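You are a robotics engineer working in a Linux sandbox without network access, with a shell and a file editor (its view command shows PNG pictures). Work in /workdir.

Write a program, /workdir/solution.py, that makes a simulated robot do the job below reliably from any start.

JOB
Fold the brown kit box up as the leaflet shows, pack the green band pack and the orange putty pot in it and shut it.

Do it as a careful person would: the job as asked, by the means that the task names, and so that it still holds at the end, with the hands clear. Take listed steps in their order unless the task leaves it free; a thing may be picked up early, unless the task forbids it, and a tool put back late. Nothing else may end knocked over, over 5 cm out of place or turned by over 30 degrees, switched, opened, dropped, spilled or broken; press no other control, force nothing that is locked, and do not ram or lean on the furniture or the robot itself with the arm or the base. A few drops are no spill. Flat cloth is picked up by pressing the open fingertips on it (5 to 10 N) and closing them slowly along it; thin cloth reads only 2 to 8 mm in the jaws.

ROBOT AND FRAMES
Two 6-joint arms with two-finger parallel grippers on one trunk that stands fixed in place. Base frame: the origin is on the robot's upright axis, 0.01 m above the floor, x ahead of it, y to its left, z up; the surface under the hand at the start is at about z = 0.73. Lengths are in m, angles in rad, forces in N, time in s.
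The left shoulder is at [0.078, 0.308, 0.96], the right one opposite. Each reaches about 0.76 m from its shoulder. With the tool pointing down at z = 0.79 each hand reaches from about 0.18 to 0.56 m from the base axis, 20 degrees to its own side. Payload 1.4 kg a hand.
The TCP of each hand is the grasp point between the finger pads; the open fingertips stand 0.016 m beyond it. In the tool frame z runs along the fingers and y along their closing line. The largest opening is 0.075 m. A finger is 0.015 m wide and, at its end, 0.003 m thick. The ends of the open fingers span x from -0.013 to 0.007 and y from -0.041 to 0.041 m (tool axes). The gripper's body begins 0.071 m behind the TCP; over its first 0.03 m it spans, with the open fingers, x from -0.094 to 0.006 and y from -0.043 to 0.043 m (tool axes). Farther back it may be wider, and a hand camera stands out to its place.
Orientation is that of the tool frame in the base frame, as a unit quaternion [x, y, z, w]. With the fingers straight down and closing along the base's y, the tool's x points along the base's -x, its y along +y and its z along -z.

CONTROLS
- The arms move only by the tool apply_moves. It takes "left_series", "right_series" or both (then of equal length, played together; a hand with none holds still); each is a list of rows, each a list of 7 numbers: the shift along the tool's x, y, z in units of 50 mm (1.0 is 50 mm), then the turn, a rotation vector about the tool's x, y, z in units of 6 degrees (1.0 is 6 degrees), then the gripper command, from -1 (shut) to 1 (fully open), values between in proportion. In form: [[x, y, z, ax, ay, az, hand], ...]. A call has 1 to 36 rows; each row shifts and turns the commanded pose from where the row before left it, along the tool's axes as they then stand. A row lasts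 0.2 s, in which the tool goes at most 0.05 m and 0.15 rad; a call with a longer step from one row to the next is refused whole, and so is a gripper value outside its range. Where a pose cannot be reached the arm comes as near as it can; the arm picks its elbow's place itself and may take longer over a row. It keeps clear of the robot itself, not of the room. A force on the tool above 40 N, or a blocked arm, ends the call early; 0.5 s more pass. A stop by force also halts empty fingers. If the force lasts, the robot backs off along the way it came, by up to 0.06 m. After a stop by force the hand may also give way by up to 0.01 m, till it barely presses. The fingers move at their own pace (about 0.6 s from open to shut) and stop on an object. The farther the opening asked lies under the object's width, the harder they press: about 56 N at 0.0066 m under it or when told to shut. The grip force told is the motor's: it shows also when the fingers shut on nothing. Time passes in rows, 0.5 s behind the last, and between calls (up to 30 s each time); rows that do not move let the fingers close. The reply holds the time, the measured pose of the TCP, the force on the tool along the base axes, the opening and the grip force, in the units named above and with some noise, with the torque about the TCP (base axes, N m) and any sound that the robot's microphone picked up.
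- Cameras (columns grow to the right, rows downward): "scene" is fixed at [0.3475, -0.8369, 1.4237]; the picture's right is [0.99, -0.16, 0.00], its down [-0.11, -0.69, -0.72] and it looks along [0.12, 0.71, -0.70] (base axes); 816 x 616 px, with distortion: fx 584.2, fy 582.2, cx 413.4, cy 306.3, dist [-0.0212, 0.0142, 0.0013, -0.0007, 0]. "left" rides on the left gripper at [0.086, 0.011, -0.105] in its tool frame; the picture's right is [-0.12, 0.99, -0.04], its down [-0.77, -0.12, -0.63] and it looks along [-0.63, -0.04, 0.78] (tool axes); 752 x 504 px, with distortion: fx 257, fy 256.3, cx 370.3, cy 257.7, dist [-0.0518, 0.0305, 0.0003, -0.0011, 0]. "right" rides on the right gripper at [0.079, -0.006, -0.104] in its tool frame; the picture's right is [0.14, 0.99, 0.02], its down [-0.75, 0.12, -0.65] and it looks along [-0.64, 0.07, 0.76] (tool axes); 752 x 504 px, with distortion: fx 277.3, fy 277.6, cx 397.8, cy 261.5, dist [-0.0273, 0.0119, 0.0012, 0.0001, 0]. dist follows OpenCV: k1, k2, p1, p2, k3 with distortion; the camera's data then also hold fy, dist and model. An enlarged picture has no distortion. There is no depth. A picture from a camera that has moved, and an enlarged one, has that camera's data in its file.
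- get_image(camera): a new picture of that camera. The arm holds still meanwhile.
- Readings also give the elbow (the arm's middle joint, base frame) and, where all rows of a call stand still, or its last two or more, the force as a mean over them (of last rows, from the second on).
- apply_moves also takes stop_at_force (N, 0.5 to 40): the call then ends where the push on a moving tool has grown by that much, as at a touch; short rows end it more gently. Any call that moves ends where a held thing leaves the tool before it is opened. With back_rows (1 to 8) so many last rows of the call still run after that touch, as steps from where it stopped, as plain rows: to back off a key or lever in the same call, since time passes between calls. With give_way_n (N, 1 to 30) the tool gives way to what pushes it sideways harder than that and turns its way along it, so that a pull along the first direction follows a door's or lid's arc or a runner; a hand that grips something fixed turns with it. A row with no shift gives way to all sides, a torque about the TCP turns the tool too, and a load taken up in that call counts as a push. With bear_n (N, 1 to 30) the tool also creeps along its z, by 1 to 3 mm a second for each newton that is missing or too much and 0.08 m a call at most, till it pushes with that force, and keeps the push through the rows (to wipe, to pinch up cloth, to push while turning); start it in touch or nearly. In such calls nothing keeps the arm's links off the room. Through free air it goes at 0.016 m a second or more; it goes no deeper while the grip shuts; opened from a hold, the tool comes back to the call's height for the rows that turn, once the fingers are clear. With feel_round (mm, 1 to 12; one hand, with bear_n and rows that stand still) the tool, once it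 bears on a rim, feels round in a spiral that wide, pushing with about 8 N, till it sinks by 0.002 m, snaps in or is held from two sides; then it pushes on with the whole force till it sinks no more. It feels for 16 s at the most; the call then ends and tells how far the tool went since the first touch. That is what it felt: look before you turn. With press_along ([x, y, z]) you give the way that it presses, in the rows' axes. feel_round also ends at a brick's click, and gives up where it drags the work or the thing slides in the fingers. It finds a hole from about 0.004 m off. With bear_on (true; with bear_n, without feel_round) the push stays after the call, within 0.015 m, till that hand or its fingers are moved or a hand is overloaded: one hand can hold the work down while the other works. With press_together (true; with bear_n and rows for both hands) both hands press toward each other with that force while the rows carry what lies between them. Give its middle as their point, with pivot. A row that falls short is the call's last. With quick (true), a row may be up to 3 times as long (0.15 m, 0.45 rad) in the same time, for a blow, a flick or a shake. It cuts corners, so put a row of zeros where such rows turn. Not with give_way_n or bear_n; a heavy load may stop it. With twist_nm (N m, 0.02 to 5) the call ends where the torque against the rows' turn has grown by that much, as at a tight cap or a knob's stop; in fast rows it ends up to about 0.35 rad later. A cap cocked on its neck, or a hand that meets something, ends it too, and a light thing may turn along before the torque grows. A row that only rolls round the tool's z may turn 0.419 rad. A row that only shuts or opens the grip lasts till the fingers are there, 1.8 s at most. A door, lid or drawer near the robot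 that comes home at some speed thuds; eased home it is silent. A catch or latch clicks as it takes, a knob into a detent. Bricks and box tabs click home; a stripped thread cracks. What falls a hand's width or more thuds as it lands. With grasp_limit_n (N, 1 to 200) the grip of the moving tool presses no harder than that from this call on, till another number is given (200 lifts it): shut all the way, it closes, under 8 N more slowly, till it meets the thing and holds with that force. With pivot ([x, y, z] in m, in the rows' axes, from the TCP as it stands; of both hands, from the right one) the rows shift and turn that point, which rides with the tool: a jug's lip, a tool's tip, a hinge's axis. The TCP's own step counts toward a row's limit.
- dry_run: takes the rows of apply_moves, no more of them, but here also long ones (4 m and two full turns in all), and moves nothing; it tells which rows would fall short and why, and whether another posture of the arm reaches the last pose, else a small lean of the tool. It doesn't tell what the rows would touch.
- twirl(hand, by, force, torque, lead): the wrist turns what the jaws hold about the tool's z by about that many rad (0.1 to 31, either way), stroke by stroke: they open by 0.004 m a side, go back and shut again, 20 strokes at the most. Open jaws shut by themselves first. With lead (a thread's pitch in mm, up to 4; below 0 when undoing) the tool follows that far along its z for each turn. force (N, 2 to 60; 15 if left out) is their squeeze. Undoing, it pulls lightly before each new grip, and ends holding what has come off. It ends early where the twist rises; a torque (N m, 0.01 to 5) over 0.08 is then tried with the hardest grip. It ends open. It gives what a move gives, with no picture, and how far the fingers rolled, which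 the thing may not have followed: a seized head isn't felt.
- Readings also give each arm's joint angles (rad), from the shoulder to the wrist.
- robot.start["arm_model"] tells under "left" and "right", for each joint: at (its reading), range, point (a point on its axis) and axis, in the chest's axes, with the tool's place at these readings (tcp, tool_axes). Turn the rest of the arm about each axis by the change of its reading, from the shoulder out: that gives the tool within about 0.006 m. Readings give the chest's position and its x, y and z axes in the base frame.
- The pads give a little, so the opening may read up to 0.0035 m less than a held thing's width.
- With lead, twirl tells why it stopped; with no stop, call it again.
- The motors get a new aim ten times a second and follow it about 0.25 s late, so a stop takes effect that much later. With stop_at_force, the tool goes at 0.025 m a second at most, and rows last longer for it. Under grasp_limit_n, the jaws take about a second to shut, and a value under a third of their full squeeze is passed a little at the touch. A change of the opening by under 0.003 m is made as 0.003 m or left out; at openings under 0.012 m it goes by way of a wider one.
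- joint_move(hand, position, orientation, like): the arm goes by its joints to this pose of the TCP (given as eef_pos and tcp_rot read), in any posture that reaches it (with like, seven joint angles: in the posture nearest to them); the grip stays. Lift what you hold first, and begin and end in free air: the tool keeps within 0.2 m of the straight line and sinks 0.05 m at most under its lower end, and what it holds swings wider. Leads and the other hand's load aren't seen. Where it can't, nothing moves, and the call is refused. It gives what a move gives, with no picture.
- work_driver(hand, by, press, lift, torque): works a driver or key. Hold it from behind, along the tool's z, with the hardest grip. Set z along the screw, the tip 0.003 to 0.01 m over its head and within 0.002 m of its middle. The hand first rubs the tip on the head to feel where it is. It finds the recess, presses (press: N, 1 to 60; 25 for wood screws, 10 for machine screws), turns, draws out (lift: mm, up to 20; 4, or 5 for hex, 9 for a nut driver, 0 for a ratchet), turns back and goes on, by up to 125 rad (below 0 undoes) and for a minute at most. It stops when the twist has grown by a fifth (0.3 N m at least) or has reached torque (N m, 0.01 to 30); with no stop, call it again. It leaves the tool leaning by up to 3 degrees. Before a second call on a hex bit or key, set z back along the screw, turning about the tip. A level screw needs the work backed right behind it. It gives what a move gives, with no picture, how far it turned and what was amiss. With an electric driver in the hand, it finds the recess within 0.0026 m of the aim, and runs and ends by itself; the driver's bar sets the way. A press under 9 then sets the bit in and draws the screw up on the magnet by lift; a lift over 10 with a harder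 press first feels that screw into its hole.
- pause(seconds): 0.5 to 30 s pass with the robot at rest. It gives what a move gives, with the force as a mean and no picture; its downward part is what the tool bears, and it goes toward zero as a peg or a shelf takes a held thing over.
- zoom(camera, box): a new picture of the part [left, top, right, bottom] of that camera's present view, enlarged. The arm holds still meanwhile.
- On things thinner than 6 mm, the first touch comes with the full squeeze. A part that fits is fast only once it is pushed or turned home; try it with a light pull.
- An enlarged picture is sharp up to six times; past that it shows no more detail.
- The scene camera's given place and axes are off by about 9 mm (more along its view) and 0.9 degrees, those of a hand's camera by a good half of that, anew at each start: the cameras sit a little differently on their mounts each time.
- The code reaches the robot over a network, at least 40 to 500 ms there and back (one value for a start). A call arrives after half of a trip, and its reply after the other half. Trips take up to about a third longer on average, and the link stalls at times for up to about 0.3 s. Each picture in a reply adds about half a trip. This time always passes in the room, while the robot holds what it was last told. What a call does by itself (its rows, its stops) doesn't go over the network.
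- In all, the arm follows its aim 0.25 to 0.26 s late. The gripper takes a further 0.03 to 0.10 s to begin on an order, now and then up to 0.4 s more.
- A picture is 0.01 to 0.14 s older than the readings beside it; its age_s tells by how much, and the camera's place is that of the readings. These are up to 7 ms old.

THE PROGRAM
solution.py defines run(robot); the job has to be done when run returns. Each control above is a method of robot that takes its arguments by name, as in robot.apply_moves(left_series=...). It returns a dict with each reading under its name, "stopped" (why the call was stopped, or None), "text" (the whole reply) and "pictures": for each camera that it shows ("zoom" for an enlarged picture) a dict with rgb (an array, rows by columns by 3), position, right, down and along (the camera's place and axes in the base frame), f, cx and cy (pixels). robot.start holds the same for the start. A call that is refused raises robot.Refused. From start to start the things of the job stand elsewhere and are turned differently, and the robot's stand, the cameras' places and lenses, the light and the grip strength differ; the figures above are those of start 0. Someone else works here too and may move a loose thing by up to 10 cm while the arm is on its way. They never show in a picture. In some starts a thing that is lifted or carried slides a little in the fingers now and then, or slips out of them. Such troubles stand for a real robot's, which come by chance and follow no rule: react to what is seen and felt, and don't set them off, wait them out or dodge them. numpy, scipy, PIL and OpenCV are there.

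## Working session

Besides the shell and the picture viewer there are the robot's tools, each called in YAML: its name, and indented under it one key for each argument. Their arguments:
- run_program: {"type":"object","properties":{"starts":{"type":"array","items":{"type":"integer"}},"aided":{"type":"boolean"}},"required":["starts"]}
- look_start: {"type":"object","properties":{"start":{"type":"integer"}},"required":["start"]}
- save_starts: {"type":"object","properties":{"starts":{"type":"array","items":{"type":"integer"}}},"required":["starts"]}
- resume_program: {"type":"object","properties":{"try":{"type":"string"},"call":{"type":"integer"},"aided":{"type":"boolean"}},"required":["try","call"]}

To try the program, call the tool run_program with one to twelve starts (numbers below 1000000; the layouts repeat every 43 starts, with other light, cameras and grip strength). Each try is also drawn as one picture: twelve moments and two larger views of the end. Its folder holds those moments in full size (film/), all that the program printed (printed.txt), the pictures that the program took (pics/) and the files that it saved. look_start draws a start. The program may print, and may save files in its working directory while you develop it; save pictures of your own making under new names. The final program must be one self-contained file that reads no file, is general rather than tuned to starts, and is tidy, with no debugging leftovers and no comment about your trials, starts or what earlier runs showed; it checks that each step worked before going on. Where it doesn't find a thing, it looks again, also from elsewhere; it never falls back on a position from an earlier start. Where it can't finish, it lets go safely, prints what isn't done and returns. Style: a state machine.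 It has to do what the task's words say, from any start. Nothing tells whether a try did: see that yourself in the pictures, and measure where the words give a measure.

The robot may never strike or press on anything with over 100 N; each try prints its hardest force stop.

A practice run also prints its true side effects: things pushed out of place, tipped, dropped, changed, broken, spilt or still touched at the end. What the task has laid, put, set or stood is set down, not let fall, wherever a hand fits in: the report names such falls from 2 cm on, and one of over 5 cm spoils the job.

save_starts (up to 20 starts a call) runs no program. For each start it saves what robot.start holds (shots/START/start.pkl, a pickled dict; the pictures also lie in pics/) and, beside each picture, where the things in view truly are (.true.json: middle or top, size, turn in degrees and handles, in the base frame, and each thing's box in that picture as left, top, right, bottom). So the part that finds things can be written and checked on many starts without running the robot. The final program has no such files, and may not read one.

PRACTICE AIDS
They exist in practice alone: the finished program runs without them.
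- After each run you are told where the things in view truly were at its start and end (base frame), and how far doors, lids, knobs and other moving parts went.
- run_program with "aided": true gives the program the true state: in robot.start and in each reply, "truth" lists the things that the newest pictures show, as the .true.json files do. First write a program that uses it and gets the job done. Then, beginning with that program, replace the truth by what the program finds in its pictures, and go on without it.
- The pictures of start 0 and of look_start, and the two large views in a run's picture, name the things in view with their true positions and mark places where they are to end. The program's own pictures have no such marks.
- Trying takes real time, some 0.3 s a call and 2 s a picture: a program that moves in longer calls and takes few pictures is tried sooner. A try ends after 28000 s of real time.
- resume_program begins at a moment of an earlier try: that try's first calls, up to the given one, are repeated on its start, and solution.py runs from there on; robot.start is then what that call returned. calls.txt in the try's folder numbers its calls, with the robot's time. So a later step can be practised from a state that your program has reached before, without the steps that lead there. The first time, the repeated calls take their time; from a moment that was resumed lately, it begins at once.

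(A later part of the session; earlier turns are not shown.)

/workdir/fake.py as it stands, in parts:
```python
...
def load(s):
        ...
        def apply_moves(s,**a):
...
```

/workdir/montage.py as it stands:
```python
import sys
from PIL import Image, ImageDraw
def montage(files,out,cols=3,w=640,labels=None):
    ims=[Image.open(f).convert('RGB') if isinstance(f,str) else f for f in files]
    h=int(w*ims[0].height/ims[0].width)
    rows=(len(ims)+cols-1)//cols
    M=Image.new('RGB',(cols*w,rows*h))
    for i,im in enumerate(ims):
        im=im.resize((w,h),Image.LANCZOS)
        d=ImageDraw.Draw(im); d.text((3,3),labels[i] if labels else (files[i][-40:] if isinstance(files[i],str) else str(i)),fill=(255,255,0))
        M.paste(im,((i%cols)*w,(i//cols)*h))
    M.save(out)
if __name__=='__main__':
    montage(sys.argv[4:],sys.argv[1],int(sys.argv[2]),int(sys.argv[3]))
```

run_program:
  starts: [0]

```text
start 0: the program ran to its end; ended at 13 s after 14 calls; force stops 0; side effects: none; picture: runs/074_start0/film.png
truly, at the start (base frame, m): brown kit box middle [0.387, -0.178, 0.732], turned -168.0 degrees; green band pack middle [0.556, 0.026, 0.749], turned 94.0 degrees; brown kit box inside top [0.388, -0.18, 0.733], turned -168.0 degrees; orange putty pot middle [0.591, -0.101, 0.752], turned 96.0 degrees; blue lead middle [0.452, 0.393, 0.743]; brown kit box right side middle [0.272, -0.202, 0.732], turned to -0.0 degrees (shut 90.0, open 0.0); red lead middle [0.452, 0.361, 0.743]; brown kit box back wall middle [0.409, -0.284, 0.732], turned to 0.0 degrees (shut 90.0, open 0.0); brown kit box right back ear middle [0.294, -0.307, 0.732], turned to -0.0 degrees (shut 90.0, open 0.0); black lead middle [0.453, 0.33, 0.743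]; brown kit box front wall middle [0.366, -0.072, 0.732], turned to 0.1 degrees (shut 90.0, open 0.0); brown kit box right front ear middle [0.25, -0.097, 0.732], turned to 0.1 degrees (shut 90.0, open 0.0); blue plug middle [0.223, 0.39, 0.747], turned 90.0 degrees; red plug middle [0.224, 0.359, 0.747], turned -88.0 degrees; yellow lead middle [0.453, 0.299, 0.743]; brown kit box wall top middle [0.36, -0.043, 0.732], turned to 0.0 degrees (shut 90.0, open 0.0)
truly, at the end (base frame, m): brown kit box middle [0.387, -0.178, 0.732], turned -168.0 degrees; green band pack middle [0.556, 0.026, 0.749], turned 94.0 degrees; brown kit box inside top [0.388, -0.18, 0.733], turned -168.0 degrees; orange putty pot middle [0.591, -0.101, 0.752], turned 96.0 degrees; brown kit box right side middle [0.272, -0.202, 0.732], turned to 0.0 degrees (shut 90.0, open 0.0); brown kit box back wall middle [0.409, -0.284, 0.732], turned to 0.0 degrees (shut 90.0, open 0.0); brown kit box right back ear middle [0.293, -0.307, 0.732], turned to 0.0 degrees (shut 90.0, open 0.0); brown kit box front wall middle [0.365, -0.072, 0.732], turned to 0.1 degrees (shut 90.0, open 0.0); blue lead middle [0.452, 0.393, 0.743]; brown kit box right front ear middle [0.25, -0.097, 0.732], turned to 0.1 degrees (shut 90.0, open 0.0); red lead middle [0.452, 0.361, 0.743]; brown kit box wall top middle [0.359, -0.043, 0.732], turned to 0.0 degrees (shut 90.0, open 0.0); brown kit box left side middle [0.503, -0.154, 0.732], turned to 0.0 degrees (shut 90.0, open 0.0); black lead middle [0.453, 0.33, 0.743]; blue plug middle [0.223, 0.39, 0.747], turned 90.0 degrees; brown kit box inner wall middle [0.354, -0.014, 0.732], turned to 0.0 degrees (shut 90.0, open 0.0)
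truly, parts that move: brown kit box right side turns from 90 (shut) to 0 (open) degrees: -0 at the start, -0 to -0 on the way, 0 at the end; brown kit box back wall turns from 90 (shut) to 0 (open) degrees: 0 at the start, 0 to 0 on the way, 0 at the end; brown kit box right back ear turns from 90 (shut) to 0 (open) degrees: -0 at the start, -0 to -0 on the way, 0 at the end; brown kit box front wall turns from 90 (shut) to 0 (open) degrees: 0.1 at the start, 0.1 to 0.1 on the way, 0.1 at the end; brown kit box right front ear turns from 90 (shut) to 0 (open) degrees: 0.1 at the start, 0.1 to 0.1 on the way, 0.1 at the end; brown kit box wall top turns from 90 (shut) to 0 (open) degrees: 0 at the start, 0 to 0 on the way, 0 at the end; brown kit box left side turns from 90 (shut) to 0 (open) degrees: -0 at the start, -0 to -0 on the way, 0 at the end; brown kit box left back ear turns from 90 (shut) to 0 (open) degrees: 0 at the start, 0 to 0 on the way, 0 at the end
```

```bash
cd /workdir; cat runs/074*/log.txt | cut -c1-700
```

```text
start [0.3721, 0.4618, 0.9404] [-0.005, 1.0, 0.003, -0.001] [0.3407, -0.1996, 0.9429] [-0.005, 1.0, 0.004, 0.002] []
{'stopped': None, 'text': 'every row is in reach', 'every row is in reach': ''}
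right hand would fall short: row 1 (row 1: joint 4 at its end (1 is at the shoulder); short by 0.268 m and 0.0 rad; no clear posture reaches the last pose from here)
right down [0.3721, 0.4619, 0.9403] [-0.005, 1.0, 0.003, -0.001] [0.3365, -0.2, 0.7447] [-0.004, 1.0, 0.0, -0.013] ["right joints allow a turn about the tool's z of: [1.745, -2.443]"]
every row is in reach
left free [0.3709, 0.4427, 0.9407] [0.0, 1.0, 0.002, -0.005] [0.3364, -0.2, 0.7447] [-0.004, 1.0, 0.0, -0.013] ["left joints allow a turn about the tool's z of: [1.745, -2.443]"]
left stop [0.3716, 0.4436, 0.9407] [-0.003, 1.0, 0.002, -0.004] [0.339, -0.1991, 0.7478] [-0.004, 1.0, 0.002, -0.01] ["left joints allow a turn about the tool's z of: [1.745, -2.443]", "stopped in row 1 (left hand): the force on the tool changed by as much as was asked; the commanded pose now lies on the row's line, as far along as the tool got"]
every row is in reach
right up 100 [0.3723, 0.4437, 0.9411] [-0.004, 1.0, 0.002, -0.002] [0.3417, -0.198, 0.8432] [-0.005, 1.0, 0.004, -0.004] ["right joints allow a turn about the tool's z of: [1.745, -2.443]"]
joint [0.3723, 0.4437, 0.9411] [-0.004, 1.0, 0.002, -0.002] [0.345, -0.198, 0.8964] [-0.004, 1.0, 0.005, 0.01] []
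every row is in reach
down 20 [0.3723, 0.4437, 0.9411] [-0.004, 1.0, 0.002, -0.002] [0.3377, -0.2002, 0.8824] [-0.004, 1.0, 0.002, -0.004] ["right joints allow a turn about the tool's z of: [1.745, -2.443]"]
up 20 [0.3723, 0.4437, 0.9411] [-0.004, 1.0, 0.002, -0.002] [0.3412, -0.1993, 0.8983] [-0.004, 1.0, 0.003, 0.002] ["right joints allow a turn about the tool's z of: [1.745, -2.443]"]
down 20 [0.3723, 0.4437, 0.9411] [-0.004, 1.0, 0.002, -0.002] [0.3373, -0.2009, 0.8831] [-0.003, 1.0, 0.002, -0.004] ["right joints allow a turn about the tool's z of: [1.745, -2.443]"]
up 20 [0.3723, 0.4437, 0.9411] [-0.004, 1.0, 0.002, -0.002] [0.3412, -0.1999, 0.8986] [-0.004, 1.0, 0.004, 0.001] ["right joints allow a turn about the tool's z of: [1.745, -2.443]"]
```

```bash
cd /workdir; cat > solution.py <<'EOF'
import numpy as np
def run(robot):
    f=open('log.txt','w')
    def show(tag,r):
        ex=[l for l in r['text'].split('\n') if not l.startswith(('left_','right_','time_s','chest','left joi','right joi'))]
        print(tag,r['time_s'],*[r.get(k) for k in('left_eef_pos','left_tcp_rot','right_eef_pos','right_ft_force','left_finger_gap')],ex,file=f,flush=True);return r
    show('right down',robot.apply_moves(right_series=[[0,0,.5,0,0,0,-1]]*7+[[0,0,.1,0,0,0,-1]]*7))
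    r=show('left free',robot.apply_moves(left_series=[[0,-.2,0,0,0,0,0]]*2))
    print([k for k in r if 'joint' in k],file=f)
    r=show('joint',robot.joint_move(hand='left',position=[0.3721,0.4418,0.9404],orientation=[0,1,0,0],like=r['left_joint angles']))
    r=show('joint',robot.joint_move(hand='left',position=[0.3721,0.4418,0.9404],orientation=[0,1,0,0]))
    show('left far',robot.apply_moves(left_series=[[0,0,-.8,0,0,0,0]]*4))
    show('left back',robot.apply_moves(left_series=[[0,0,.8,0,0,0,0]]*2))
    r=robot.apply_moves(right_series=[[0,0,-.5,0,0,0,-1]]*4);show('right up 100',r)
    raise SystemExit
EOF
```

```text
(no output)
```

run_program:
  starts: [0]
  aided: true

```text
start 0: the program ran to its end; ended at 10 s after 7 calls; force stops 0; side effects: none; picture: runs/075_start0/film.png
truly, at the start (base frame, m): brown kit box middle [0.387, -0.178, 0.732], turned -168.0 degrees; green band pack middle [0.556, 0.026, 0.749], turned 94.0 degrees; brown kit box inside top [0.388, -0.18, 0.733], turned -168.0 degrees; orange putty pot middle [0.591, -0.101, 0.752], turned 96.0 degrees; blue lead middle [0.452, 0.393, 0.743]; brown kit box right side middle [0.272, -0.202, 0.732], turned to -0.0 degrees (shut 90.0, open 0.0); red lead middle [0.452, 0.361, 0.743]; brown kit box back wall middle [0.409, -0.284, 0.732], turned to 0.0 degrees (shut 90.0, open 0.0); brown kit box right back ear middle [0.294, -0.307, 0.732], turned to -0.0 degrees (shut 90.0, open 0.0); black lead middle [0.453, 0.33, 0.743]; brown kit box front wall middle [0.366, -0.072, 0.732], turned to 0.1 degrees (shut 90.0, open 0.0); brown kit box right front ear middle [0.25, -0.097, 0.732], turned to 0.1 degrees (shut 90.0, open 0.0); blue plug middle [0.223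, 0.39, 0.747], turned 90.0 degrees; red plug middle [0.224, 0.359, 0.747], turned -88.0 degrees; yellow lead middle [0.453, 0.299, 0.743]; brown kit box wall top middle [0.36, -0.043, 0.732], turned to 0.0 degrees (shut 90.0, open 0.0)
truly, at the end (base frame, m): brown kit box middle [0.387, -0.178, 0.732], turned -168.0 degrees; green band pack middle [0.556, 0.026, 0.749], turned 94.0 degrees; brown kit box inside top [0.388, -0.18, 0.733], turned -168.0 degrees; orange putty pot middle [0.591, -0.101, 0.752], turned 96.0 degrees; brown kit box right side middle [0.272, -0.202, 0.732], turned to 0.0 degrees (shut 90.0, open 0.0); brown kit box back wall middle [0.409, -0.284, 0.732], turned to 0.0 degrees (shut 90.0, open 0.0); brown kit box right back ear middle [0.293, -0.307, 0.732], turned to 0.0 degrees (shut 90.0, open 0.0); brown kit box front wall middle [0.366, -0.072, 0.732], turned to 0.1 degrees (shut 90.0, open 0.0); brown kit box right front ear middle [0.25, -0.097, 0.732], turned to 0.1 degrees (shut 90.0, open 0.0); brown kit box wall top middle [0.359, -0.043, 0.732], turned to 0.0 degrees (shut 90.0, open 0.0); brown kit box left side middle [0.503, -0.154, 0.732], turned to 0.0 degrees (shut 90.0, open 0.0); blue lead middle [0.452, 0.393, 0.743]; brown kit box left back ear middle [0.525, -0.26, 0.732], turned to 0.0 degrees (shut 90.0, open 0.0); brown kit box inner wall middle [0.354, -0.014, 0.732], turned to 0.0 degrees (shut 90.0, open 0.0); red lead middle [0.452, 0.361, 0.743]; brown kit box lid middle [0.43, -0.385, 0.732], turned to 0.4 degrees (shut 90.0, open 0.0)
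truly, parts that move: brown kit box right side turns from 90 (shut) to 0 (open) degrees: -0 at the start, -0 to -0 on the way, 0 at the end; brown kit box back wall turns from 90 (shut) to 0 (open) degrees: 0 at the start, 0 to 0 on the way, 0 at the end; brown kit box right back ear turns from 90 (shut) to 0 (open) degrees: -0 at the start, -0 to -0 on the way, 0 at the end; brown kit box front wall turns from 90 (shut) to 0 (open) degrees: 0.1 at the start, 0.1 to 0.1 on the way, 0.1 at the end; brown kit box right front ear turns from 90 (shut) to 0 (open) degrees: 0.1 at the start, 0.1 to 0.1 on the way, 0.1 at the end; brown kit box wall top turns from 90 (shut) to 0 (open) degrees: 0 at the start, 0 to 0 on the way, 0 at the end; brown kit box left side turns from 90 (shut) to 0 (open) degrees: 0 at the start, 0 to 0 on the way, 0 at the end; brown kit box left back ear turns from 90 (shut) to 0 (open) degrees: 0 at the start, 0 to 0 on the way, 0 at the end
```

```bash
cd /workdir; cat runs/075*/log.txt | cut -c1-400;  ./L 073:13 | grep -v 'TEXT None' | cut -c1-170 | grep -v ' fit [lrs]* 0.[6-9][0-9] d [^=]*$' | grep -n -E 'TROUB|item|Take|Drag|Put|stand|in hand|near=|far=' | tail -52
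```

```text
right down 3.5 [0.3721, 0.4619, 0.9403] [-0.005, 1.0, 0.003, -0.001] [0.3361, -0.2, 0.7448] [1.4, -0.6, 30.1] 0.0749 []
left free 4.5 [0.371, 0.4427, 0.9407] [0.0, 1.0, 0.002, -0.005] [0.3355, -0.1998, 0.7439] [1.5, 0.1, 30.8] 0.038 []
['left_joint angles', 'right_joint angles', "left joints allow a turn about the tool's z of"]
joint 5.4 [0.3707, 0.4422, 0.9394] [-0.002, 1.0, 0.001, -0.005] [0.3355, -0.1998, 0.7439] [1.7, -0.8, 30.5] 0.038 []
joint 6.3 [0.3708, 0.4422, 0.9394] [-0.002, 1.0, 0.001, -0.005] [0.3355, -0.1998, 0.7439] [1.2, -0.4, 30.3] 0.038 []
left far 7.3 [0.3764, 0.4443, 1.0074] [-0.002, 1.0, 0.008, 0.011] [0.3355, -0.1998, 0.7439] [2.2, -1.0, 30.6] 0.038 ['left hand out of reach, approached as far as the arm can: row 2 (row 2: joint 4 at its end (1 is at the shoulder); short by 0.01 m and 0.0 rad)']
left back 8.4 [0.3645, 0.4384, 0.933] [0.0, 1.0, -0.002, -0.013] [0.3355, -0.1998, 0.7439] [2.8, 0.3, 30.2] 0.038 []
right up 100 9.9 [0.3704, 0.441, 0.9304] [0.0, 1.0, 0.003, 0.0] [0.3426, -0.1975, 0.8314] [-0.2, -0.4, -2.1] 0.038 []
113:#643 item orang 0.58 [633 -69 748] -13 [635 -67 761] -7.0 0
114:#645 item green 1.0 [639 41 744] 131 [637 40 758] -50.0 0
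115:#645 item orang 1.0 [641 -63 740] -6 [635 -67 761] -7.0 0
116:#645 roomiest -3.4 30 Take right orang e28 t20 l42 a0 g75 ['0:-3 p0-2']
117:#647 item orang 0.94 [638 -65 746] -1 [635 -67 761] -7.0 0 CK653
118:#653 roomiest 7.3 7 Put right 39,1 y11 l28 r0 [21.3 71.6 14.7]
119:#656 in hand 0.44 [-3.4 0.1 -4.3] [-0.4 -5.3 -0]
121:#661 item orang 1.0 [426 -24 742] 20 [426 -24 754] -40.0 0 CK
122:#665 item green 0.56 [621 48 748] 134 [637 40 758] -50.0 0
123:#667 item green 0.78 [632 42 740] 130 [637 40 758] -50.0 0
124:#667 roomiest -9.4 61 Take left green e180 t15 l37 a0 g75 ['0:-9 p0-2']
125:#667 roomiest 5.3 37 <<run_path>.Drag object at 0x7f45ee035450> CK673
126:#675 item green 0.44 [616 47 749] 134 [635 40 758] -50.0 0
127:#677 item green 0.78 [630 42 740] 130 [635 40 758] -50.0 0
128:#677 roomiest -9.5 60 Take left green e180 t15 l37 a0 g75 ['0:-9 p0-2']
129:#677 roomiest 5.3 36 <<run_path>.Drag object at 0x7f45de5d77e0> CK683
130:#685 item green 0.44 [614 47 749] 134 [633 40 758] -50.0 0
131:#687 item green 1.0 [627 42 740] 130 [633 40 758] -50.0 0
132:#687 roomiest -8.7 56 Take left green e180 t15 l36 a0 g75 ['0:-9 p0-2']
133:#687 roomiest 6.0 35 <<run_path>.Drag object at 0x7f45de5d5ef0> CK693
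134:#695 item green 0.44 [613 47 749] 134 [631 41 758] -49.0 0
135:#697 item green 1.0 [625 42 741] 130 [631 41 758] -49.0 0
136:#697 roomiest -8.1 53 Take left green e180 t14 l36 a0 g75 ['0:-8 p0-2']
137:#697 roomiest 6.6 34 <<run_path>.Drag object at 0x7f45de5d6eb0> CK704
138:#706 item green 0.44 [612 47 749] 134 [630 41 758] -49.0 0
139:#708 item green 1.0 [625 43 742] 131 [630 41 758] -49.0 0
140:#708 roomiest -7.3 50 Take left green e180 t14 l36 a0 g75 ['0:-7 p0-2']
141:#708 roomiest 7.4 33 <<run_path>.Drag object at 0x7f45de5d5ef0> CK715
142:#717 item green 0.47 [612 48 749] 132 [628 41 758] -49.0 0
143:#719 item green 0.83 [622 43 741] 130 [628 41 758] -49.0 0
144:#719 roomiest -7.7 52 Take left green e180 t14 l35 a0 g75 ['0:-8 p0-2']
145:#719 roomiest 7.1 34 <<run_path>.Drag object at 0x7f45de5d6d60> CK726
146:#728 item green 0.47 [611 49 749] 130 [626 42 758] -49.0 0
147:#730 item green 0.75 [621 43 740] 130 [626 42 758] -49.0 0
148:#730 roomiest -9.2 57 Take left green e180 t14 l35 a0 g75 ['0:-9 p0-2']
149:#730 roomiest 5.5 35 <<run_path>.Drag object at 0x7f45de5d7310> CK735
150:#737 item green 0.47 [608 50 749] 130 [624 42 758] -49.0 0
151:#739 item green 1.0 [618 44 741] 131 [624 42 758] -49.0 0
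152:#739 roomiest -8.4 53 Take left green e180 t14 l34 a0 g75 ['0:-8 p0-2']
153:#739 roomiest 6.3 34 <<run_path>.Drag object at 0x7f45de5d7e70> CK746
154:#748 item green 0.47 [605 51 749] 130 [622 43 758] -49.0 0
155:#750 item green 0.78 [616 45 740] 130 [622 43 758] -49.0 0
156:#750 roomiest -9.1 57 Take left green e180 t15 l33 a0 g75 ['0:-9 p0-2']
157:#750 roomiest 5.7 34 <<run_path>.Drag object at 0x7f45de5d7540> CK756
158:#758 item green 0.47 [603 49 749] 133 [620 43 758] -49.0 0
159:#760 item green 0.78 [614 44 740] 131 [620 43 758] -49.0 0
160:#760 roomiest -9.1 55 Take left green e180 t14 l33 a0 g75 ['0:-9 p0-2']
161:#760 roomiest 5.7 34 <<run_path>.Drag object at 0x7f45de5d5ef0> CK765
162:#767 item green 0.47 [601 50 749] 132 [618 43 758] -49.0 0
163:#769 item green 0.86 [611 45 741] 132 [618 43 758] -49.0 0
164:#769 roomiest -8.2 50 Take left green e180 t14 l32 a0 g75 ['0:-8 p0-2']
165:#769 roomiest 6.6 32 <<run_path>.Drag object at 0x7f45de5d5160> CK775
```

```bash
cd /workdir; cat src/i_table.py; cat tmp/t11.py; cat tmp/top.py | head -30
```

```text
# ----------------------------------------------------------------------------
# The table from above
# ----------------------------------------------------------------------------

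CELL = 4 * MM
CLOTH_BORDER = 20 * MM
SHADOW = PLATFORM[0][1] + 0.025
CORNER = np.array([-0.1, -0.8, 0])
GRID = CORNER + np.stack(np.mgrid[:260, :350, :1], -1)[:, :, 0] * CELL


def painted(shapes, size=GRID.shape[:2], corner=CORNER):
    """A map with the convex hulls of these sets of points filled in."""
    out = np.zeros(size, np.float32)
    for points in shapes:
        cells = np.round((points - corner)[:, 1::-1] / CELL * 16).astype(np.int32)
        cv2.fillConvexPoly(out, cv2.convexHull(cells), 1, shift=4)
    return out


def grown(area, distance):
    return cv2.distanceTransform((area == 0).astype(np.uint8), cv2.DIST_L2, 5) * CELL <= distance


def outlines(angles):
    return [apply(pose, PANELS[name].outline) for name, pose in panel_frames(angles).items()]


class Overhead:
    """A view laid onto a level plane, with its colours as logarithms relative to the table's."""

    def __init__(self, belief, view, height=0.0):
        camera = belief.camera(view)[0]
        self.eye, self.level = camera[:3, 3], belief.box[2, 3] + height
        points = apply(inverse(camera), GRID + self.level * Z)
        pixels = view.pixels(points)
        self.seen = view.inside(pixels) & (sample(view.hidden, pixels) == 0)
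        self.seen &= np.abs(points[..., :2]).max(-1) < 1.6 * points[..., 2]
        self.seen &= np.linalg.norm(points, axis=-1) < 3 * (self.eye[2] - self.level)
        colour = np.log(sample(view.smooth, pixels))
        self.colour = colour - self.table_colour(colour)
        self.warmth = self.colour[..., 0] - self.colour[..., 2]

    def table_colour(self, colour):
        """The usual colour of the brighter parts before the robot."""
        middle = colour[self.seen & (np.linalg.norm(GRID - (0.5, -0.25, 0), axis=-1) < 0.3)]
        if not len(middle):
            return np.zeros(3)
        return np.median(middle[middle[:, 2] > np.percentile(middle[:, 2], 92) - 0.25], 0)

    def card(self):
        """From 1 where it shows card to -1 where it shows something else."""
        return (np.clip(np.minimum(self.warmth - 0.2, 0.8 - self.warmth) / 0.07, -1, 1) * self.seen).astype(np.float32)

    def cast(self, points):
        """Where points appear on the plane."""
        rays = points - self.eye
        return self.eye + rays * ((self.level - self.eye[2]) / np.minimum(rays[:, 2:], -0.03))


def locate_box(belief, views, turns):
    """Searches the table for the box as it is believed to be folded; gives how well it matches, up to 1."""
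    overheads = [Overhead(belief, view) for view in views]
    half, centre = 100, belief.box[:3, 3]
    cards = [np.pad(overhead.card(), half) for overhead in overheads]
    best = -np.inf,
    for yaw in belief.yaw + np.asarray(turns):
        shapes = [apply(frame(spin(Z, yaw), centre), outline) for outline in outlines(belief.angles)]
        masks = [painted(map(overhead.cast, shapes), (2 * half + 1,) * 2, centre - half * CELL) for overhead in overheads]
        scores = sum(cv2.matchTemplate(card, mask, cv2.TM_CCORR) for card, mask in zip(cards, masks))
        best = max(best, (scores.max(), yaw, np.unravel_index(scores.argmax(), scores.shape), masks))
    score, yaw, (row, column), masks = best
    seen = sum((np.abs(card[row:row + 2 * half + 1, column:column + 2 * half + 1]) * mask).sum()
               for card, mask in zip(cards, masks))
    belief.expect_box(*GRID[row, column, :2], (yaw + 180) % 360 - 180, 12 * MM, 3)
    return score / (seen + 300)


def prism(points, low, high):
    return np.vstack([np.asarray(points) * [1, 1, 0] + level * Z for level in (low, high)])


class TableMap:
    """What surrounds the flat blank: the table's near edge, the instruments on its left, and loose things."""

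    def __init__(self, belief, views):
        overheads = [Overhead(belief, view) for view in views]
        colours = np.ma.array([o.colour for o in overheads], mask=[np.dstack([~o.seen] * 3) for o in overheads])
        colour = np.ma.median(colours, 0).data
        warmth = colour[..., 0] - colour[..., 2]
        self.centre = belief.box[:3, 3]
        blank = painted(apply(belief.box, outline) for outline in outlines({}))
        seen = ~colours.mask.all((0, 3))
        self.known = seen & ~grown(blank, 6 * MM)
        self.dark = (colour.mean(2) < -0.4) & (warmth > -0.4) & (GRID[..., 0] > SHADOW)
        self.fence = self.border(90, 14)
        self.brink = self.border(bearing_of(self.fence[0]) + 90, 4)
        within = (self.support(GRID) > 0.02) & (self.before_fence(GRID) > 8 * MM) & (GRID[..., 0] > SHADOW)
        things = (np.abs(warmth - 0.07) > 0.14) | (colours.mean(3).max(0).filled(0) < -0.5)
        things = (np.where(self.known, things, warmth < -0.2) & seen & within).astype(np.uint8)
        things = cv2.morphologyEx(things, cv2.MORPH_OPEN, np.ones((3, 3)))
        table = self.centre[2]
        self.pieces, self.cloth = {}, np.zeros((0, 3))
        for number, contour in enumerate(cv2.findContours(things, cv2.RETR_EXTERNAL, cv2.CHAIN_APPROX_NONE)[0]):
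            columns, rows = cv2.convexHull(contour)[:, 0].T
            hull = GRID[rows, columns]
            if 100 < cv2.contourArea(contour) and np.linalg.norm(hull - (0.42, -0.2, 0), axis=1).min() < 0.42:
                area = (painted([hull]) > 0) & (things > 0)
                heap = np.median(colour[area]) < -0.55 and np.median(warmth[area]) < -0.3
                self.pieces["cloth" if heap else "flat", number] = prism(hull, 0, table + (0.07 if heap else 0.01))
                if heap:
                    self.cloth = np.vstack([self.cloth, GRID[~grown(~area, CLOTH_BORDER)]])
        taken = painted(self.pieces.values()) + (self.before_fence(GRID) < 0) > 0
        outside, inside = (cv2.distanceTransform(area.astype(np.uint8), cv2.DIST_L2, 5) for area in (~taken, taken))
        self.spare = (outside - inside) * CELL
        for (way, distance), start, height in ((self.fence, 10 * MM, 0.125), (self.brink, 0, 0)):
            corners = [way * (distance + depth) + np.cross(way, Z) * along for depth in (start, 1) for along in (-1, 1)]
            self.pieces["border", height] = prism(corners, 0, table + height)

    def cloth_on(self, shapes):
        """Where to pin a cloth that reaches these shapes, if one does."""
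        distance = cv2.distanceTransform((painted(shapes) == 0).astype(np.uint8), cv2.DIST_L2, 5) * CELL
        distances = distance[tuple(np.round((self.cloth - CORNER)[:, :2] / CELL).astype(int).T)]
        if distances.min(initial=1) > CLOTH_BORDER + 9 * MM:
            return None
        return self.cloth[np.argsort(np.abs(distances - CLOTH_BORDER - 10 * MM))[:30]].mean(0)

    def border(self, bearing, play):
        """The straight line, roughly across this bearing, at which the bright table ends: its normal and distance."""
        best = 0.2, 0.3 + self.centre @ heading(bearing), tuple(heading(bearing))
        near = self.known & (np.abs((GRID - self.centre) @ heading(bearing + 90)) < 0.33)
        for way in map(heading, bearing + np.arange(-play, play + 0.1, 0.5)):
            bins = np.clip(((GRID - self.centre)[near] @ way / CELL).astype(int), 0, 120)
            share = np.bincount(bins, self.dark[near], 121) / (np.bincount(bins, minlength=121) + 4)
            rise = np.correlate(share, [-0.1] * 6 + [-0.2] * 2 + [0.5] * 2) - 0.002 * np.arange(112)
            step = rise[15:].argmax() + 15
            best = max(best, (rise[step], (step + 8) * CELL + self.centre @ way, tuple(way)))
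        return np.array(best[2]), best[1]

    def clearance(self, points):
        return sample(self.spare, (points - CORNER)[..., 1::-1] / CELL)

    def support(self, points):
        """How far points are within the table's near edge."""
        return self.brink[1] - points @ self.brink[0]

    def before_fence(self, points):
        return self.fence[1] - points @ self.fence[0]


# ----------------------------------------------------------------------------
# The things to be packed
# ----------------------------------------------------------------------------

ROUND = np.array([heading(angle) for angle in range(5, 360, 10)])
MAT = 10 * MM


class Item:
    """A flat thing of a strong colour; its pose is that of the middle of its underside."""

    def __init__(self, name, size, corner, edge, tint, berths):
        self.name, self.size, self.tint = name, np.array(size) * MM, np.array(tint)
        self.round = size[0] == size[1]
        core, rises = np.sign(ROUND) * (self.size / 2 - corner * MM), np.radians([0, 45, 90])
        self.body = np.vstack([prism(core + ROUND * (corner - edge + edge * np.sin(rise)) * MM, low, self.size[2] - low)
                               for rise, low in zip(rises, edge * (1 - np.cos(rises)) * MM)])
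        self.berths = [frame(spin(Z, yaw), (sx * x * MM, sy * y * MM, 0)) for x, y, yaw in berths
                       for sx in (1, -1) for sy in (1, -1)]
        self.pose, self.grip, self.packed = None, None, False

    def rays(self, view):
        """The camera's rays that show its colour, and which of them are in plain sight."""
        colour = np.log(view.smooth)
        colour -= np.median(colour[colour[..., 2] >= np.percentile(colour[..., 2], 90)], 0)
        strength = ((colour @ self.tint.T).min(2) * (view.smooth.max(2) > 35)).astype(np.float32)
        broad = cv2.morphologyEx(strength, cv2.MORPH_OPEN, np.ones((5, 5)))
        labels = cv2.connectedComponents((strength > np.clip(broad + 0.15, 0.25, 1)).astype(np.uint8))[1]
        pixels = np.argwhere(np.isin(labels, labels[broad > 1.1]))[:, ::-1]
        if not len(pixels):
            return np.zeros((0, 3)), np.zeros(0, bool)
        flat = cv2.undistortPoints(((pixels - view.centre) / view.focal)[:, None], np.eye(3), view.dist)[:, 0]
        return np.c_[flat, np.ones(len(flat))], view.inside(pixels) & (view.hidden[pixels[:, 1], pixels[:, 0]] == 0)

    def fit(self, camera, rays, plain, guesses, spreads):
        """The pose near one of the guesses whose outline best matches the rays, and the share that matches."""
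        reach = rays @ ROUND.T
        plain, reach = plain[reach.argmax(0)], reach.max(0)

        def misses(change, guess):
            body = apply(inverse(camera) @ guess @ twist(change * spreads), self.body)
            depth = np.maximum(body[:, 2:], 0.01)
            return np.r_[((body / depth @ ROUND.T).max(0) - reach)[plain] / (0.004 + MM / depth.mean()), change]

        result, guess = min(((least_squares(misses, np.zeros(6), loss="cauchy", max_nfev=40, args=(guess,)), guess)
                             for guess in guesses), key=lambda found: found[0].cost)
        return guess @ twist(result.x * spreads), (np.abs(result.fun[:-6]) < 2).sum() / len(ROUND)

    def find(self, belief, table_map, view):
        """Its pose where a view shows it lying, and how much of its outline matches."""
        camera = belief.camera(view)[0]
        rays, plain = self.rays(view)
        ways = rays @ camera[:3, :3].T
        spots = camera[:3, 3] + ways * ((belief.box[2, 3] + self.size[2] - camera[2, 3]) / np.minimum(ways[:, 2:], -0.01))
        on_table = (table_map.before_fence(spots) > -0.03) & (table_map.support(spots) > 0)
        on_table &= np.linalg.norm((spots - (0.5, -0.1, 0))[:, :2], axis=1) < 0.42
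        if on_table.sum() < 60:
            return None, 0
        own = on_table & (np.linalg.norm(spots - np.median(spots[on_table], 0), axis=1) < self.size[0] + 0.02)
        middle = np.append(cv2.minAreaRect(spots[own if own.any() else on_table, :2].astype(np.float32))[0], belief.box[2, 3])
        in_box = (np.abs(apply(inverse(belief.box), middle)) < 0.08).all()
        middle[2] += HALF_CARD if in_box else MAT * (table_map.clearance(middle[None])[0] < 0.01) - HALF_CARD
        guesses = [frame(spin(Z, yaw), middle) for yaw in range(0, 1 if self.round else 180, 30)]
        return self.fit(camera, rays[own], plain[own], guesses, (0.03, 0.03, 0.0005, 0.002, 0.002, 0.6))


def make_items():
    return [Item("green band pack", (100, 46, 18), 9, 8, [(-2.5, 2.5, 0), (0, 5, -5)], [(38, 0, 90), (20, 24, 0)]),
            Item("orange putty pot", (56, 56, 24), 28, 2, [(1.9, -0.95, -0.95)], [(42, 28, 0)])]
import sys,warnings;sys.path.insert(0,'/workdir/tmp');warnings.simplefilter('ignore')
from top import *
A=[]
for s in(1,3,4,5,7,8,10,12,14,17):
    g=loadck(glob.glob(f'/workdir/runs/071_start{s}/ck*')[0]);b=g.belief;T=truth(s)
    M=TableMap(b,g.views)
    O=[Overhead(b,v) for v in g.views]
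    C=np.nanmedian([np.where(o.seen[...,None],o.colour,np.nan) for o in O],0)
    im=np.nan_to_num(np.exp(C)*200).clip(0,255).astype('u1')[...,::-1].copy()
    im[np.abs(M.spare)<.0045]=0,0,255;im[np.abs(M.support(GRID))<.003]=0,255,255
    for x in (.2,.3,.4,.5,.6):
        for y in(-.5,-.4,-.3,-.2,-.1,0,.1): im[round((x+.1)/CELL),round((y+.8)/CELL)]=255,0,0
    c=M.cloth_on(apply(b.box,o) for o in outlines({}));print(s,list(M.pieces)[:-2],c)
    if c is not None: cv2.circle(im,(round((c[1]+.8)/CELL),round((c[0]+.1)/CELL)),2,(0,255,0),-1)
    A.append(im[50:210,10:240])
tile(A,4,400)
import sys;sys.path.insert(0,'/workdir')
from dev import *
def truth(s):
    T={}
    for f in glob.glob(f'/workdir/shots/{s}/pics/*.true.json'):
        d=json.load(open(f))
        for t in (d if isinstance(d,list) else d.get('things',d)): T[t['name']]=t
    return T
if __name__=='__main__':
    ims=[]
    for s in range(20):
        st=pickle.load(open(f'/workdir/shots/{s}/start.pkl','rb'));T=truth(s);z=T['brown kit box']['centre'][2]
        v=View('scene',st['pictures']['scene'])
        P=np.stack(list(np.meshgrid(np.arange(.1,.85,.0025),np.arange(.5,-.75,-.0025))),-1);P=np.dstack([P,np.full(P.shape[:2],z)])
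        im=sample(v.rgb,v.pixels(apply(inverse(v.read),P)))[...,::-1].copy()
        for x in(.2,.4,.6):
            for y in(-.6,-.4,-.2,0,.2): cv2.drawMarker(im,(int((x-.1)*400),int((.5-y)*400)),(0,0,255),0,7)
        cv2.putText(im,str(s),(4,20),0,.7,(0,255,255),2);ims.append(im)
    tile(ims,7,270)
    for n,t in truth(0).items():
        if 'kit box' not in n and 'lead' not in n and 'plug' not in n: print(n,{k:v for k,v in t.items() if k in('centre','size','top','yaw')})
```

```bash
cd /workdir; rm -f tmp/m.png; P=runs/073_start13/pics; ls $P | grep png | tail -26 | tr '\n' ' '; python3 montage.py tmp/m.png 3 560 $(ls $P/*.png | tail -26 | head -6)
```

```text
700_right.png 702_right.png 711_right.png 716_right.png 721_left.png 723_left.png 731_left.png 733_left.png 741_left.png 743_left.png 751_left.png 753_left.png 763_left.png 765_left.png 774_left.png 776_left.png 785_left.png 787_left.png 794_left.png 796_left.png 805_left.png 807_left.png 816_left.png 818_left.png 825_left.png 827_left.png 
```

View /workdir/tmp/m.png

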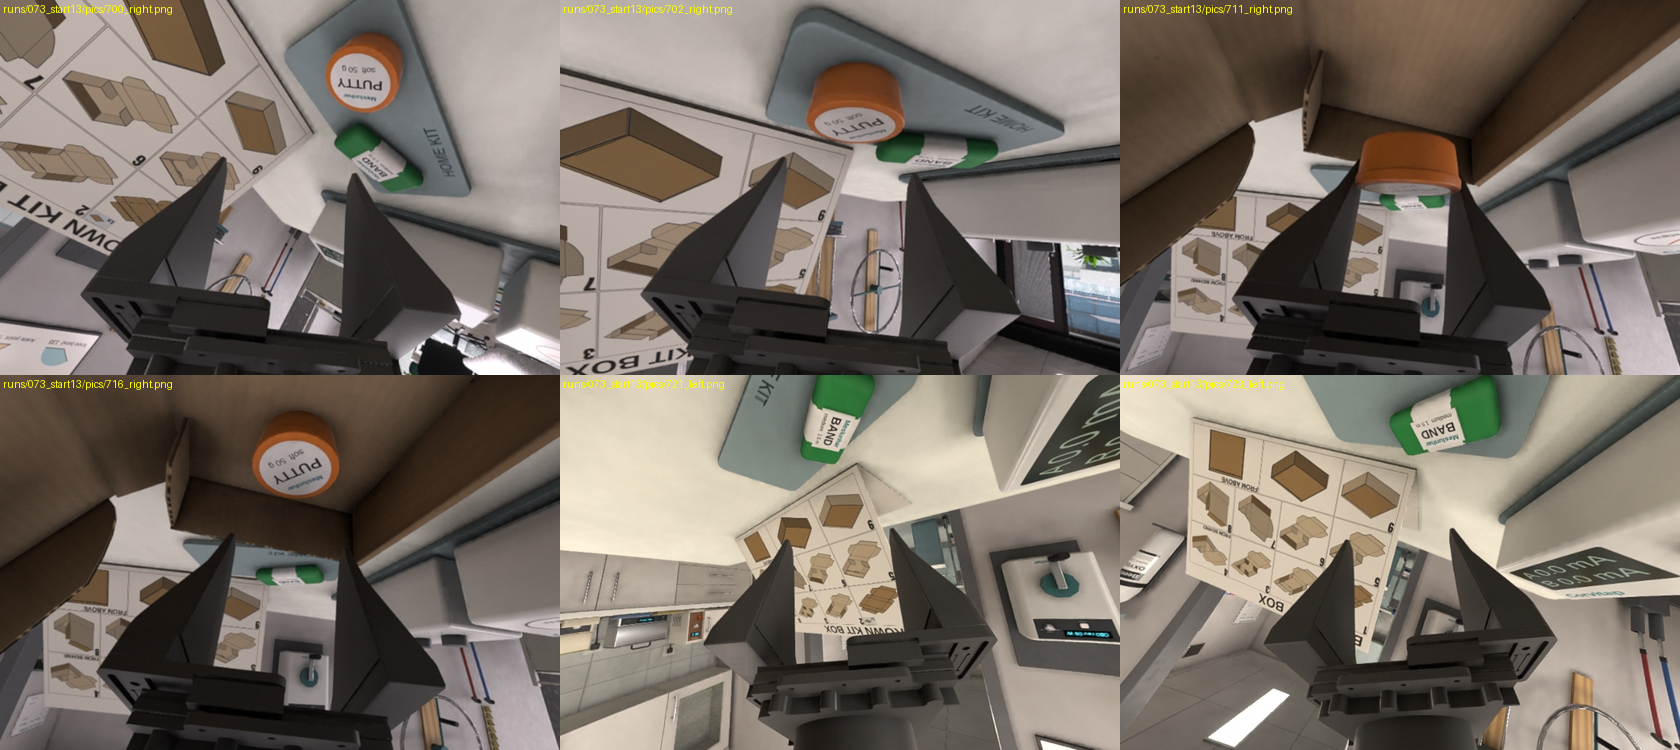

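```bash
cd /workdir; cat > tmp/sh.py <<'EOF'
import pickle,glob,sys
for r in sys.argv[1:]:
    last=None
    for f in sorted(glob.glob(f'/workdir/runs/{r}/fit*.pkl')):
        T=pickle.load(open(f,'rb'))['truth'];t=T.get('blue shorts')
        if t and (last is None or max(abs(a-b) for a,b in zip(t['centre'],last))>.002):
            last=t['centre'];print(r,f[-7:-4],{k:v for k,v in t.items() if k not in('name','box')},T.get('B',{}).get('centre'),T.get('B',{}).get('yaw'))
EOF
python3 tmp/sh.py 073_start1 073_start7 073_start0 073_start3 073_start13 072_start1; ./L 073:1 93 108 -v | cut -c1-220;  ./L 073:7 77 117 -v | grep -v 'TEXT None'| cut -c1-200; sed -n '94,108p' runs/073_start1/calls.txt | tr '\n' ';'; ls runs/073_start1/pics | grep png | sed -n '28,42p' | tr '\n' ' '
```

```text
073_start1 025 {'centre': [0.344, -0.61, 0.778], 'corners': [[0.384, -0.49, 0.746], [0.21, -0.634, 0.75], [0.288, -0.746, 0.751], [0.462, -0.678, 0.755]], 'top_z': 0.866, 'own_corners': [[0.293, -0.6, 0.747], [0.295, -0.719, 0.747], [0.403, -0.737, 0.75], [0.434, -0.588, 0.749]], 'lies_open': 0.19, 'neck': [0.359, -0.69, 0.747]} [0.369, -0.184, 0.747] 178.0
073_start1 103 {'centre': [0.344, -0.606, 0.767], 'corners': [[0.383, -0.49, 0.746], [0.208, -0.633, 0.748], [0.29, -0.746, 0.752], [0.462, -0.68, 0.755]], 'top_z': 0.817, 'own_corners': [[0.293, -0.6, 0.747], [0.296, -0.72, 0.747], [0.402, -0.737, 0.751], [0.434, -0.588, 0.749]], 'lies_open': 0.19, 'neck': [0.359, -0.689, 0.747]} [0.368, -0.183, 0.747] 178.0
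073_start1 108 {'centre': [0.353, -0.594, 0.772], 'corners': [[0.394, -0.471, 0.746], [0.215, -0.611, 0.747], [0.293, -0.741, 0.752], [0.466, -0.68, 0.754]], 'top_z': 0.822, 'own_corners': [[0.304, -0.58, 0.747], [0.298, -0.715, 0.747], [0.403, -0.73, 0.75], [0.444, -0.579, 0.749]], 'lies_open': 0.19, 'neck': [0.361, -0.679, 0.747]} [0.387, -0.153, 0.747] 177.0
073_start1 206 {'centre': [0.382, -0.562, 0.772], 'corners': [[0.452, -0.445, 0.747], [0.244, -0.54, 0.747], [0.287, -0.7, 0.754], [0.466, -0.679, 0.754]], 'top_z': 0.822, 'own_corners': [[0.339, -0.532, 0.747], [0.297, -0.677, 0.747], [0.392, -0.71, 0.75], [0.473, -0.572, 0.749]], 'lies_open': 0.2, 'neck': [0.365, -0.648, 0.747]} [0.405, -0.123, 0.747] -174.0
073_start7 024 {'centre': [0.245, -0.577, 0.765], 'corners': [[0.293, -0.461, 0.733], [0.111, -0.592, 0.736], [0.181, -0.709, 0.737], [0.358, -0.653, 0.741]], 'top_z': 0.852, 'own_corners': [[0.196, -0.563, 0.733], [0.189, -0.683, 0.733], [0.295, -0.707, 0.737], [0.337, -0.562, 0.735]], 'lies_open': 0.19, 'neck': [0.255, -0.657, 0.733]} [0.295, -0.149, 0.733] 176.0
073_start7 091 {'centre': [0.244, -0.575, 0.759], 'corners': [[0.291, -0.459, 0.733], [0.107, -0.592, 0.734], [0.182, -0.71, 0.737], [0.359, -0.655, 0.741]], 'top_z': 0.81, 'own_corners': [[0.196, -0.563, 0.733], [0.19, -0.683, 0.733], [0.295, -0.708, 0.736], [0.338, -0.561, 0.735]], 'lies_open': 0.19, 'neck': [0.255, -0.658, 0.733]} [0.295, -0.144, 0.733] 176.0
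073_start7 103 {'centre': [0.246, -0.577, 0.758], 'corners': [[0.291, -0.461, 0.733], [0.106, -0.592, 0.734], [0.183, -0.712, 0.736], [0.36, -0.66, 0.741]], 'top_z': 0.808, 'own_corners': [[0.196, -0.565, 0.733], [0.191, -0.685, 0.733], [0.297, -0.712, 0.736], [0.339, -0.564, 0.735]], 'lies_open': 0.19, 'neck': [0.256, -0.662, 0.733]} [0.295, -0.146, 0.733] 176.0
073_start7 111 {'centre': [0.246, -0.574, 0.753], 'corners': [[0.291, -0.461, 0.732], [0.175, -0.488, 0.754], [0.184, -0.711, 0.741], [0.357, -0.668, 0.743]], 'top_z': 0.802, 'own_corners': [[0.196, -0.565, 0.733], [0.191, -0.686, 0.733], [0.297, -0.711, 0.738], [0.339, -0.564, 0.735]], 'lies_open': 0.19, 'neck': [0.256, -0.661, 0.733]} [0.295, -0.146, 0.733] 176.0
073_start7 117 {'centre': [0.247, -0.569, 0.758], 'corners': [[0.297, -0.459, 0.733], [0.106, -0.58, 0.733], [0.186, -0.712, 0.737], [0.359, -0.657, 0.741]], 'top_z': 0.805, 'own_corners': [[0.197, -0.555, 0.733], [0.192, -0.685, 0.733], [0.295, -0.706, 0.735], [0.34, -0.559, 0.735]], 'lies_open': 0.19, 'neck': [0.254, -0.655, 0.733]} [0.323, -0.138, 0.733] 173.0
073_start7 170 {'centre': [0.291, -0.541, 0.758], 'corners': [[0.385, -0.465, 0.733], [0.162, -0.479, 0.734], [0.173, -0.66, 0.738], [0.352, -0.671, 0.741]], 'top_z': 0.807, 'own_corners': [[0.255, -0.501, 0.733], [0.188, -0.637, 0.733], [0.273, -0.688, 0.736], [0.378, -0.576, 0.735]], 'lies_open': 0.2, 'neck': [0.258, -0.623, 0.733]} [0.363, -0.126, 0.733] -171.0
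073_start0 023 {'centre': [0.376, -0.625, 0.763], 'corners': [[0.41, -0.504, 0.731], [0.244, -0.656, 0.735], [0.328, -0.764, 0.736], [0.498, -0.687, 0.739]], 'top_z': 0.85, 'own_corners': [[0.325, -0.617, 0.731], [0.333, -0.737, 0.731], [0.442, -0.748, 0.735], [0.466, -0.599, 0.733]], 'lies_open': 0.19, 'neck': [0.396, -0.704, 0.731]} [0.387, -0.178, 0.732] -168.0
073_start0 071 {'centre': [0.38, -0.621, 0.755], 'corners': [[0.416, -0.504, 0.731], [0.242, -0.65, 0.734], [0.33, -0.762, 0.74], [0.499, -0.691, 0.739]], 'top_z': 0.805, 'own_corners': [[0.326, -0.614, 0.731], [0.334, -0.737, 0.732], [0.442, -0.749, 0.735], [0.466, -0.599, 0.734]], 'lies_open': 0.18, 'neck': [0.396, -0.704, 0.731]} [0.392, -0.175, 0.732] -167.0
073_start0 076 {'centre': [0.376, -0.621, 0.757], 'corners': [[0.386, -0.487, 0.731], [0.242, -0.657, 0.733], [0.33, -0.764, 0.737], [0.499, -0.69, 0.739]], 'top_z': 0.822, 'own_corners': [[0.327, -0.612, 0.731], [0.335, -0.737, 0.732], [0.442, -0.749, 0.734], [0.464, -0.596, 0.734]], 'lies_open': 0.19, 'neck': [0.396, -0.704, 0.731]} [0.387, -0.159, 0.732] -171.0
073_start3 022 {'centre': [0.494, -0.565, 0.778], 'corners': [[0.524, -0.443, 0.746], [0.363, -0.6, 0.749], [0.45, -0.705, 0.751], [0.617, -0.624, 0.754]], 'top_z': 0.865, 'own_corners': [[0.443, -0.559, 0.746], [0.454, -0.678, 0.746], [0.563, -0.686, 0.75], [0.582, -0.536, 0.748]], 'lies_open': 0.19, 'neck': [0.516, -0.643, 0.746]} [0.425, -0.093, 0.746] 150.0
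073_start13 023 {'centre': [0.415, -0.582, 0.772], 'corners': [[0.448, -0.46, 0.74], [0.283, -0.613, 0.743], [0.367, -0.721, 0.745], [0.536, -0.643, 0.748]], 'top_z': 0.859, 'own_corners': [[0.364, -0.574, 0.74], [0.372, -0.694, 0.74], [0.481, -0.705, 0.744], [0.504, -0.555, 0.742]], 'lies_open': 0.19, 'neck': [0.434, -0.66, 0.74]} [0.397, -0.136, 0.74] 145.0
072_start1 025 {'centre': [0.344, -0.61, 0.778], 'corners': [[0.384, -0.49, 0.746], [0.21, -0.634, 0.75], [0.288, -0.746, 0.751], [0.462, -0.678, 0.755]], 'top_z': 0.866, 'own_corners': [[0.293, -0.6, 0.747], [0.295, -0.719, 0.747], [0.403, -0.737, 0.75], [0.434, -0.588, 0.749]], 'lies_open': 0.19, 'neck': [0.359, -0.69, 0.747]} [0.369, -0.184, 0.747] 178.0
072_start1 125 {'centre': [0.384, -0.565, 0.777], 'corners': [[0.454, -0.438, 0.746], [0.252, -0.537, 0.748], [0.285, -0.705, 0.754], [0.462, -0.682, 0.754]], 'top_z': 0.863, 'own_corners': [[0.344, -0.53, 0.747], [0.296, -0.681, 0.747], [0.387, -0.711, 0.75], [0.474, -0.587, 0.749]], 'lies_open': 0.2, 'neck': [0.362, -0.646, 0.747]} [0.408, -0.123, 0.747] -174.0
072_start1 386 {'centre': [0.383, -0.575, 0.777], 'corners': [[0.467, -0.489, 0.746], [0.25, -0.531, 0.749], [0.282, -0.707, 0.748], [0.46, -0.69, 0.754]], 'top_z': 0.863, 'own_corners': [[0.342, -0.538, 0.747], [0.295, -0.681, 0.747], [0.385, -0.718, 0.75], [0.473, -0.598, 0.748]], 'lies_open': 0.19, 'neck': [0.36, -0.654, 0.747]} [0.41, -0.17, 0.747] -173.0
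072_start1 465 {'centre': [0.382, -0.573, 0.776], 'corners': [[0.458, -0.459, 0.747], [0.248, -0.535, 0.748], [0.282, -0.706, 0.749], [0.46, -0.69, 0.754]], 'top_z': 0.861, 'own_corners': [[0.342, -0.538, 0.747], [0.295, -0.681, 0.747], [0.385, -0.718, 0.75], [0.473, -0.598, 0.748]], 'lies_open': 0.2, 'neck': [0.36, -0.654, 0.747]} [0.376, -0.002, 0.747] 179.0
/workdir/runs/073_start1
#93 fit r 0.71 [366 -180] -3 d [-2 3 0] -1 far=90/86 ffe=-0/-10 fbe=0/-10 CK
#93 stand [405 -122 8] 8.7 0
#94 roomiest 9.7 24 Grip left far at-33 f1 p-42 g0 Hold right [-8 -363] lean [-0 0] x [0.6 0.8]
#101 t236.9 right tip [-7.3 -353.6 16] lag [2.2 12.2 13.7] F [-2.9 0.9 26.5] gap 0.0 44.6 tilt [-1.7 -3.2]
#103 fit l 0.70 [364 -181] -3 d [-4 2 0] -1 far=90/86 ffe=-0/-10 fbe=0/-10
#104 t248.0 left tip [89.7 34.8 22.5] lag [-1.8 1.9 -3.6] F [8.2 -5.1 0.5] gap 2.3 31.6 tilt [0.3 38.2]
#108 fit ls 0.66 [393 -146] -4 d [6 7 4] -1 far=88/80 ffe=-0/-8 fbe=-0/-10
#108 roomiest 8.2 27 Prise right near at-27 f-1 p-26 g75 Hold left [-40 13] lean [1 20] x [-1 0.1]
/workdir/runs/073_start7
#77 fit l 0.74 [291 -144] -4 d [-4 4 -0] 0 far=78/79 CK
#77 stand [368 -108 15] 9.6 2
#78 roomiest 12.7 12 Grip left far at-53 f1 p-14 g0 Hold right [-14 -365] lean [-0 3] x [0.1 1]
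#82 TEXT stopped in row 6 (right hand): the force on the tool changed by as much as was asked; the commanded pose now lies on the row's line, as far along as the tool got ["stopped in row 6 (right han
#82 TROUBLE a move was cut short
#91 fit lr 0.92 [291 -140] -4 d [-4 4 -1] 0 
#91 stand [369 -109 15] 8.7 2
#91 roomiest 12.4 11 Grip left far at-46 f1 p-15 g0 Hold right [-12 -360] lean [-2 0] x [-0.9 -0.5]
#94 TEXT stopped in row 6 (right hand): the force on the tool changed by as much as was asked; the commanded pose now lies on the row's line, as far along as the tool got ["stopped in row 6 (right han
#94 TROUBLE a move was cut short
#103 fit lr 0.91 [291 -143] -4 d [-4 3 -1] 0 
#103 stand [365 -106 14] 9.3 2
#103 roomiest 12.2 11 Grip left far at-50 f1 p-15 g0 Hold right [-10 -362] lean [2 -1] x [-0.9 -0.3]
#108 t314.0 right tip [-21.3 -358.5 11.2] lag [-12.5 6.4 9.4] F [4.6 0.7 31.4] gap 0.0 44.5 tilt [4.6 -2.8]
#111 fit l 0.88 [290 -143] -4 d [-5 3 -1] 0 
#112 t327.4 left tip [84.9 53.8 19.5] lag [-6.5 3.8 -6.7] F [-3.5 5 -0.7] gap 2.3 30.3 tilt [-0 13.5]
#117 fit ls 0.77 [322 -134] -6 d [-1 4 -1] 1 far=78/73
#117 roomiest
#117 TROUBLE the hands have no room for the next step
94 210.7 s apply_moves;95 216.4 s apply_moves;96 224.5 s apply_moves;97 226.8 s apply_moves;98 230.3 s apply_moves;99 234.6 s apply_moves;100 235.6 s apply_moves;101 236.9 s apply_moves;102 244.4 s apply_moves;103 244.8 s get_image;104 248.0 s apply_moves;105 253.5 s apply_moves;106 256.6 s apply_moves;107 257.0 s get_image;108 257.6 s zoom;152_right.png 154_right.png 167_right.png 173_right.png 176_right.png 179_right.png 180_zoom.png 184_left.png 194_right.png 209_right.png 213_left.png 225_right.png 238_left.png 242_right.png 246_left.png 
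```

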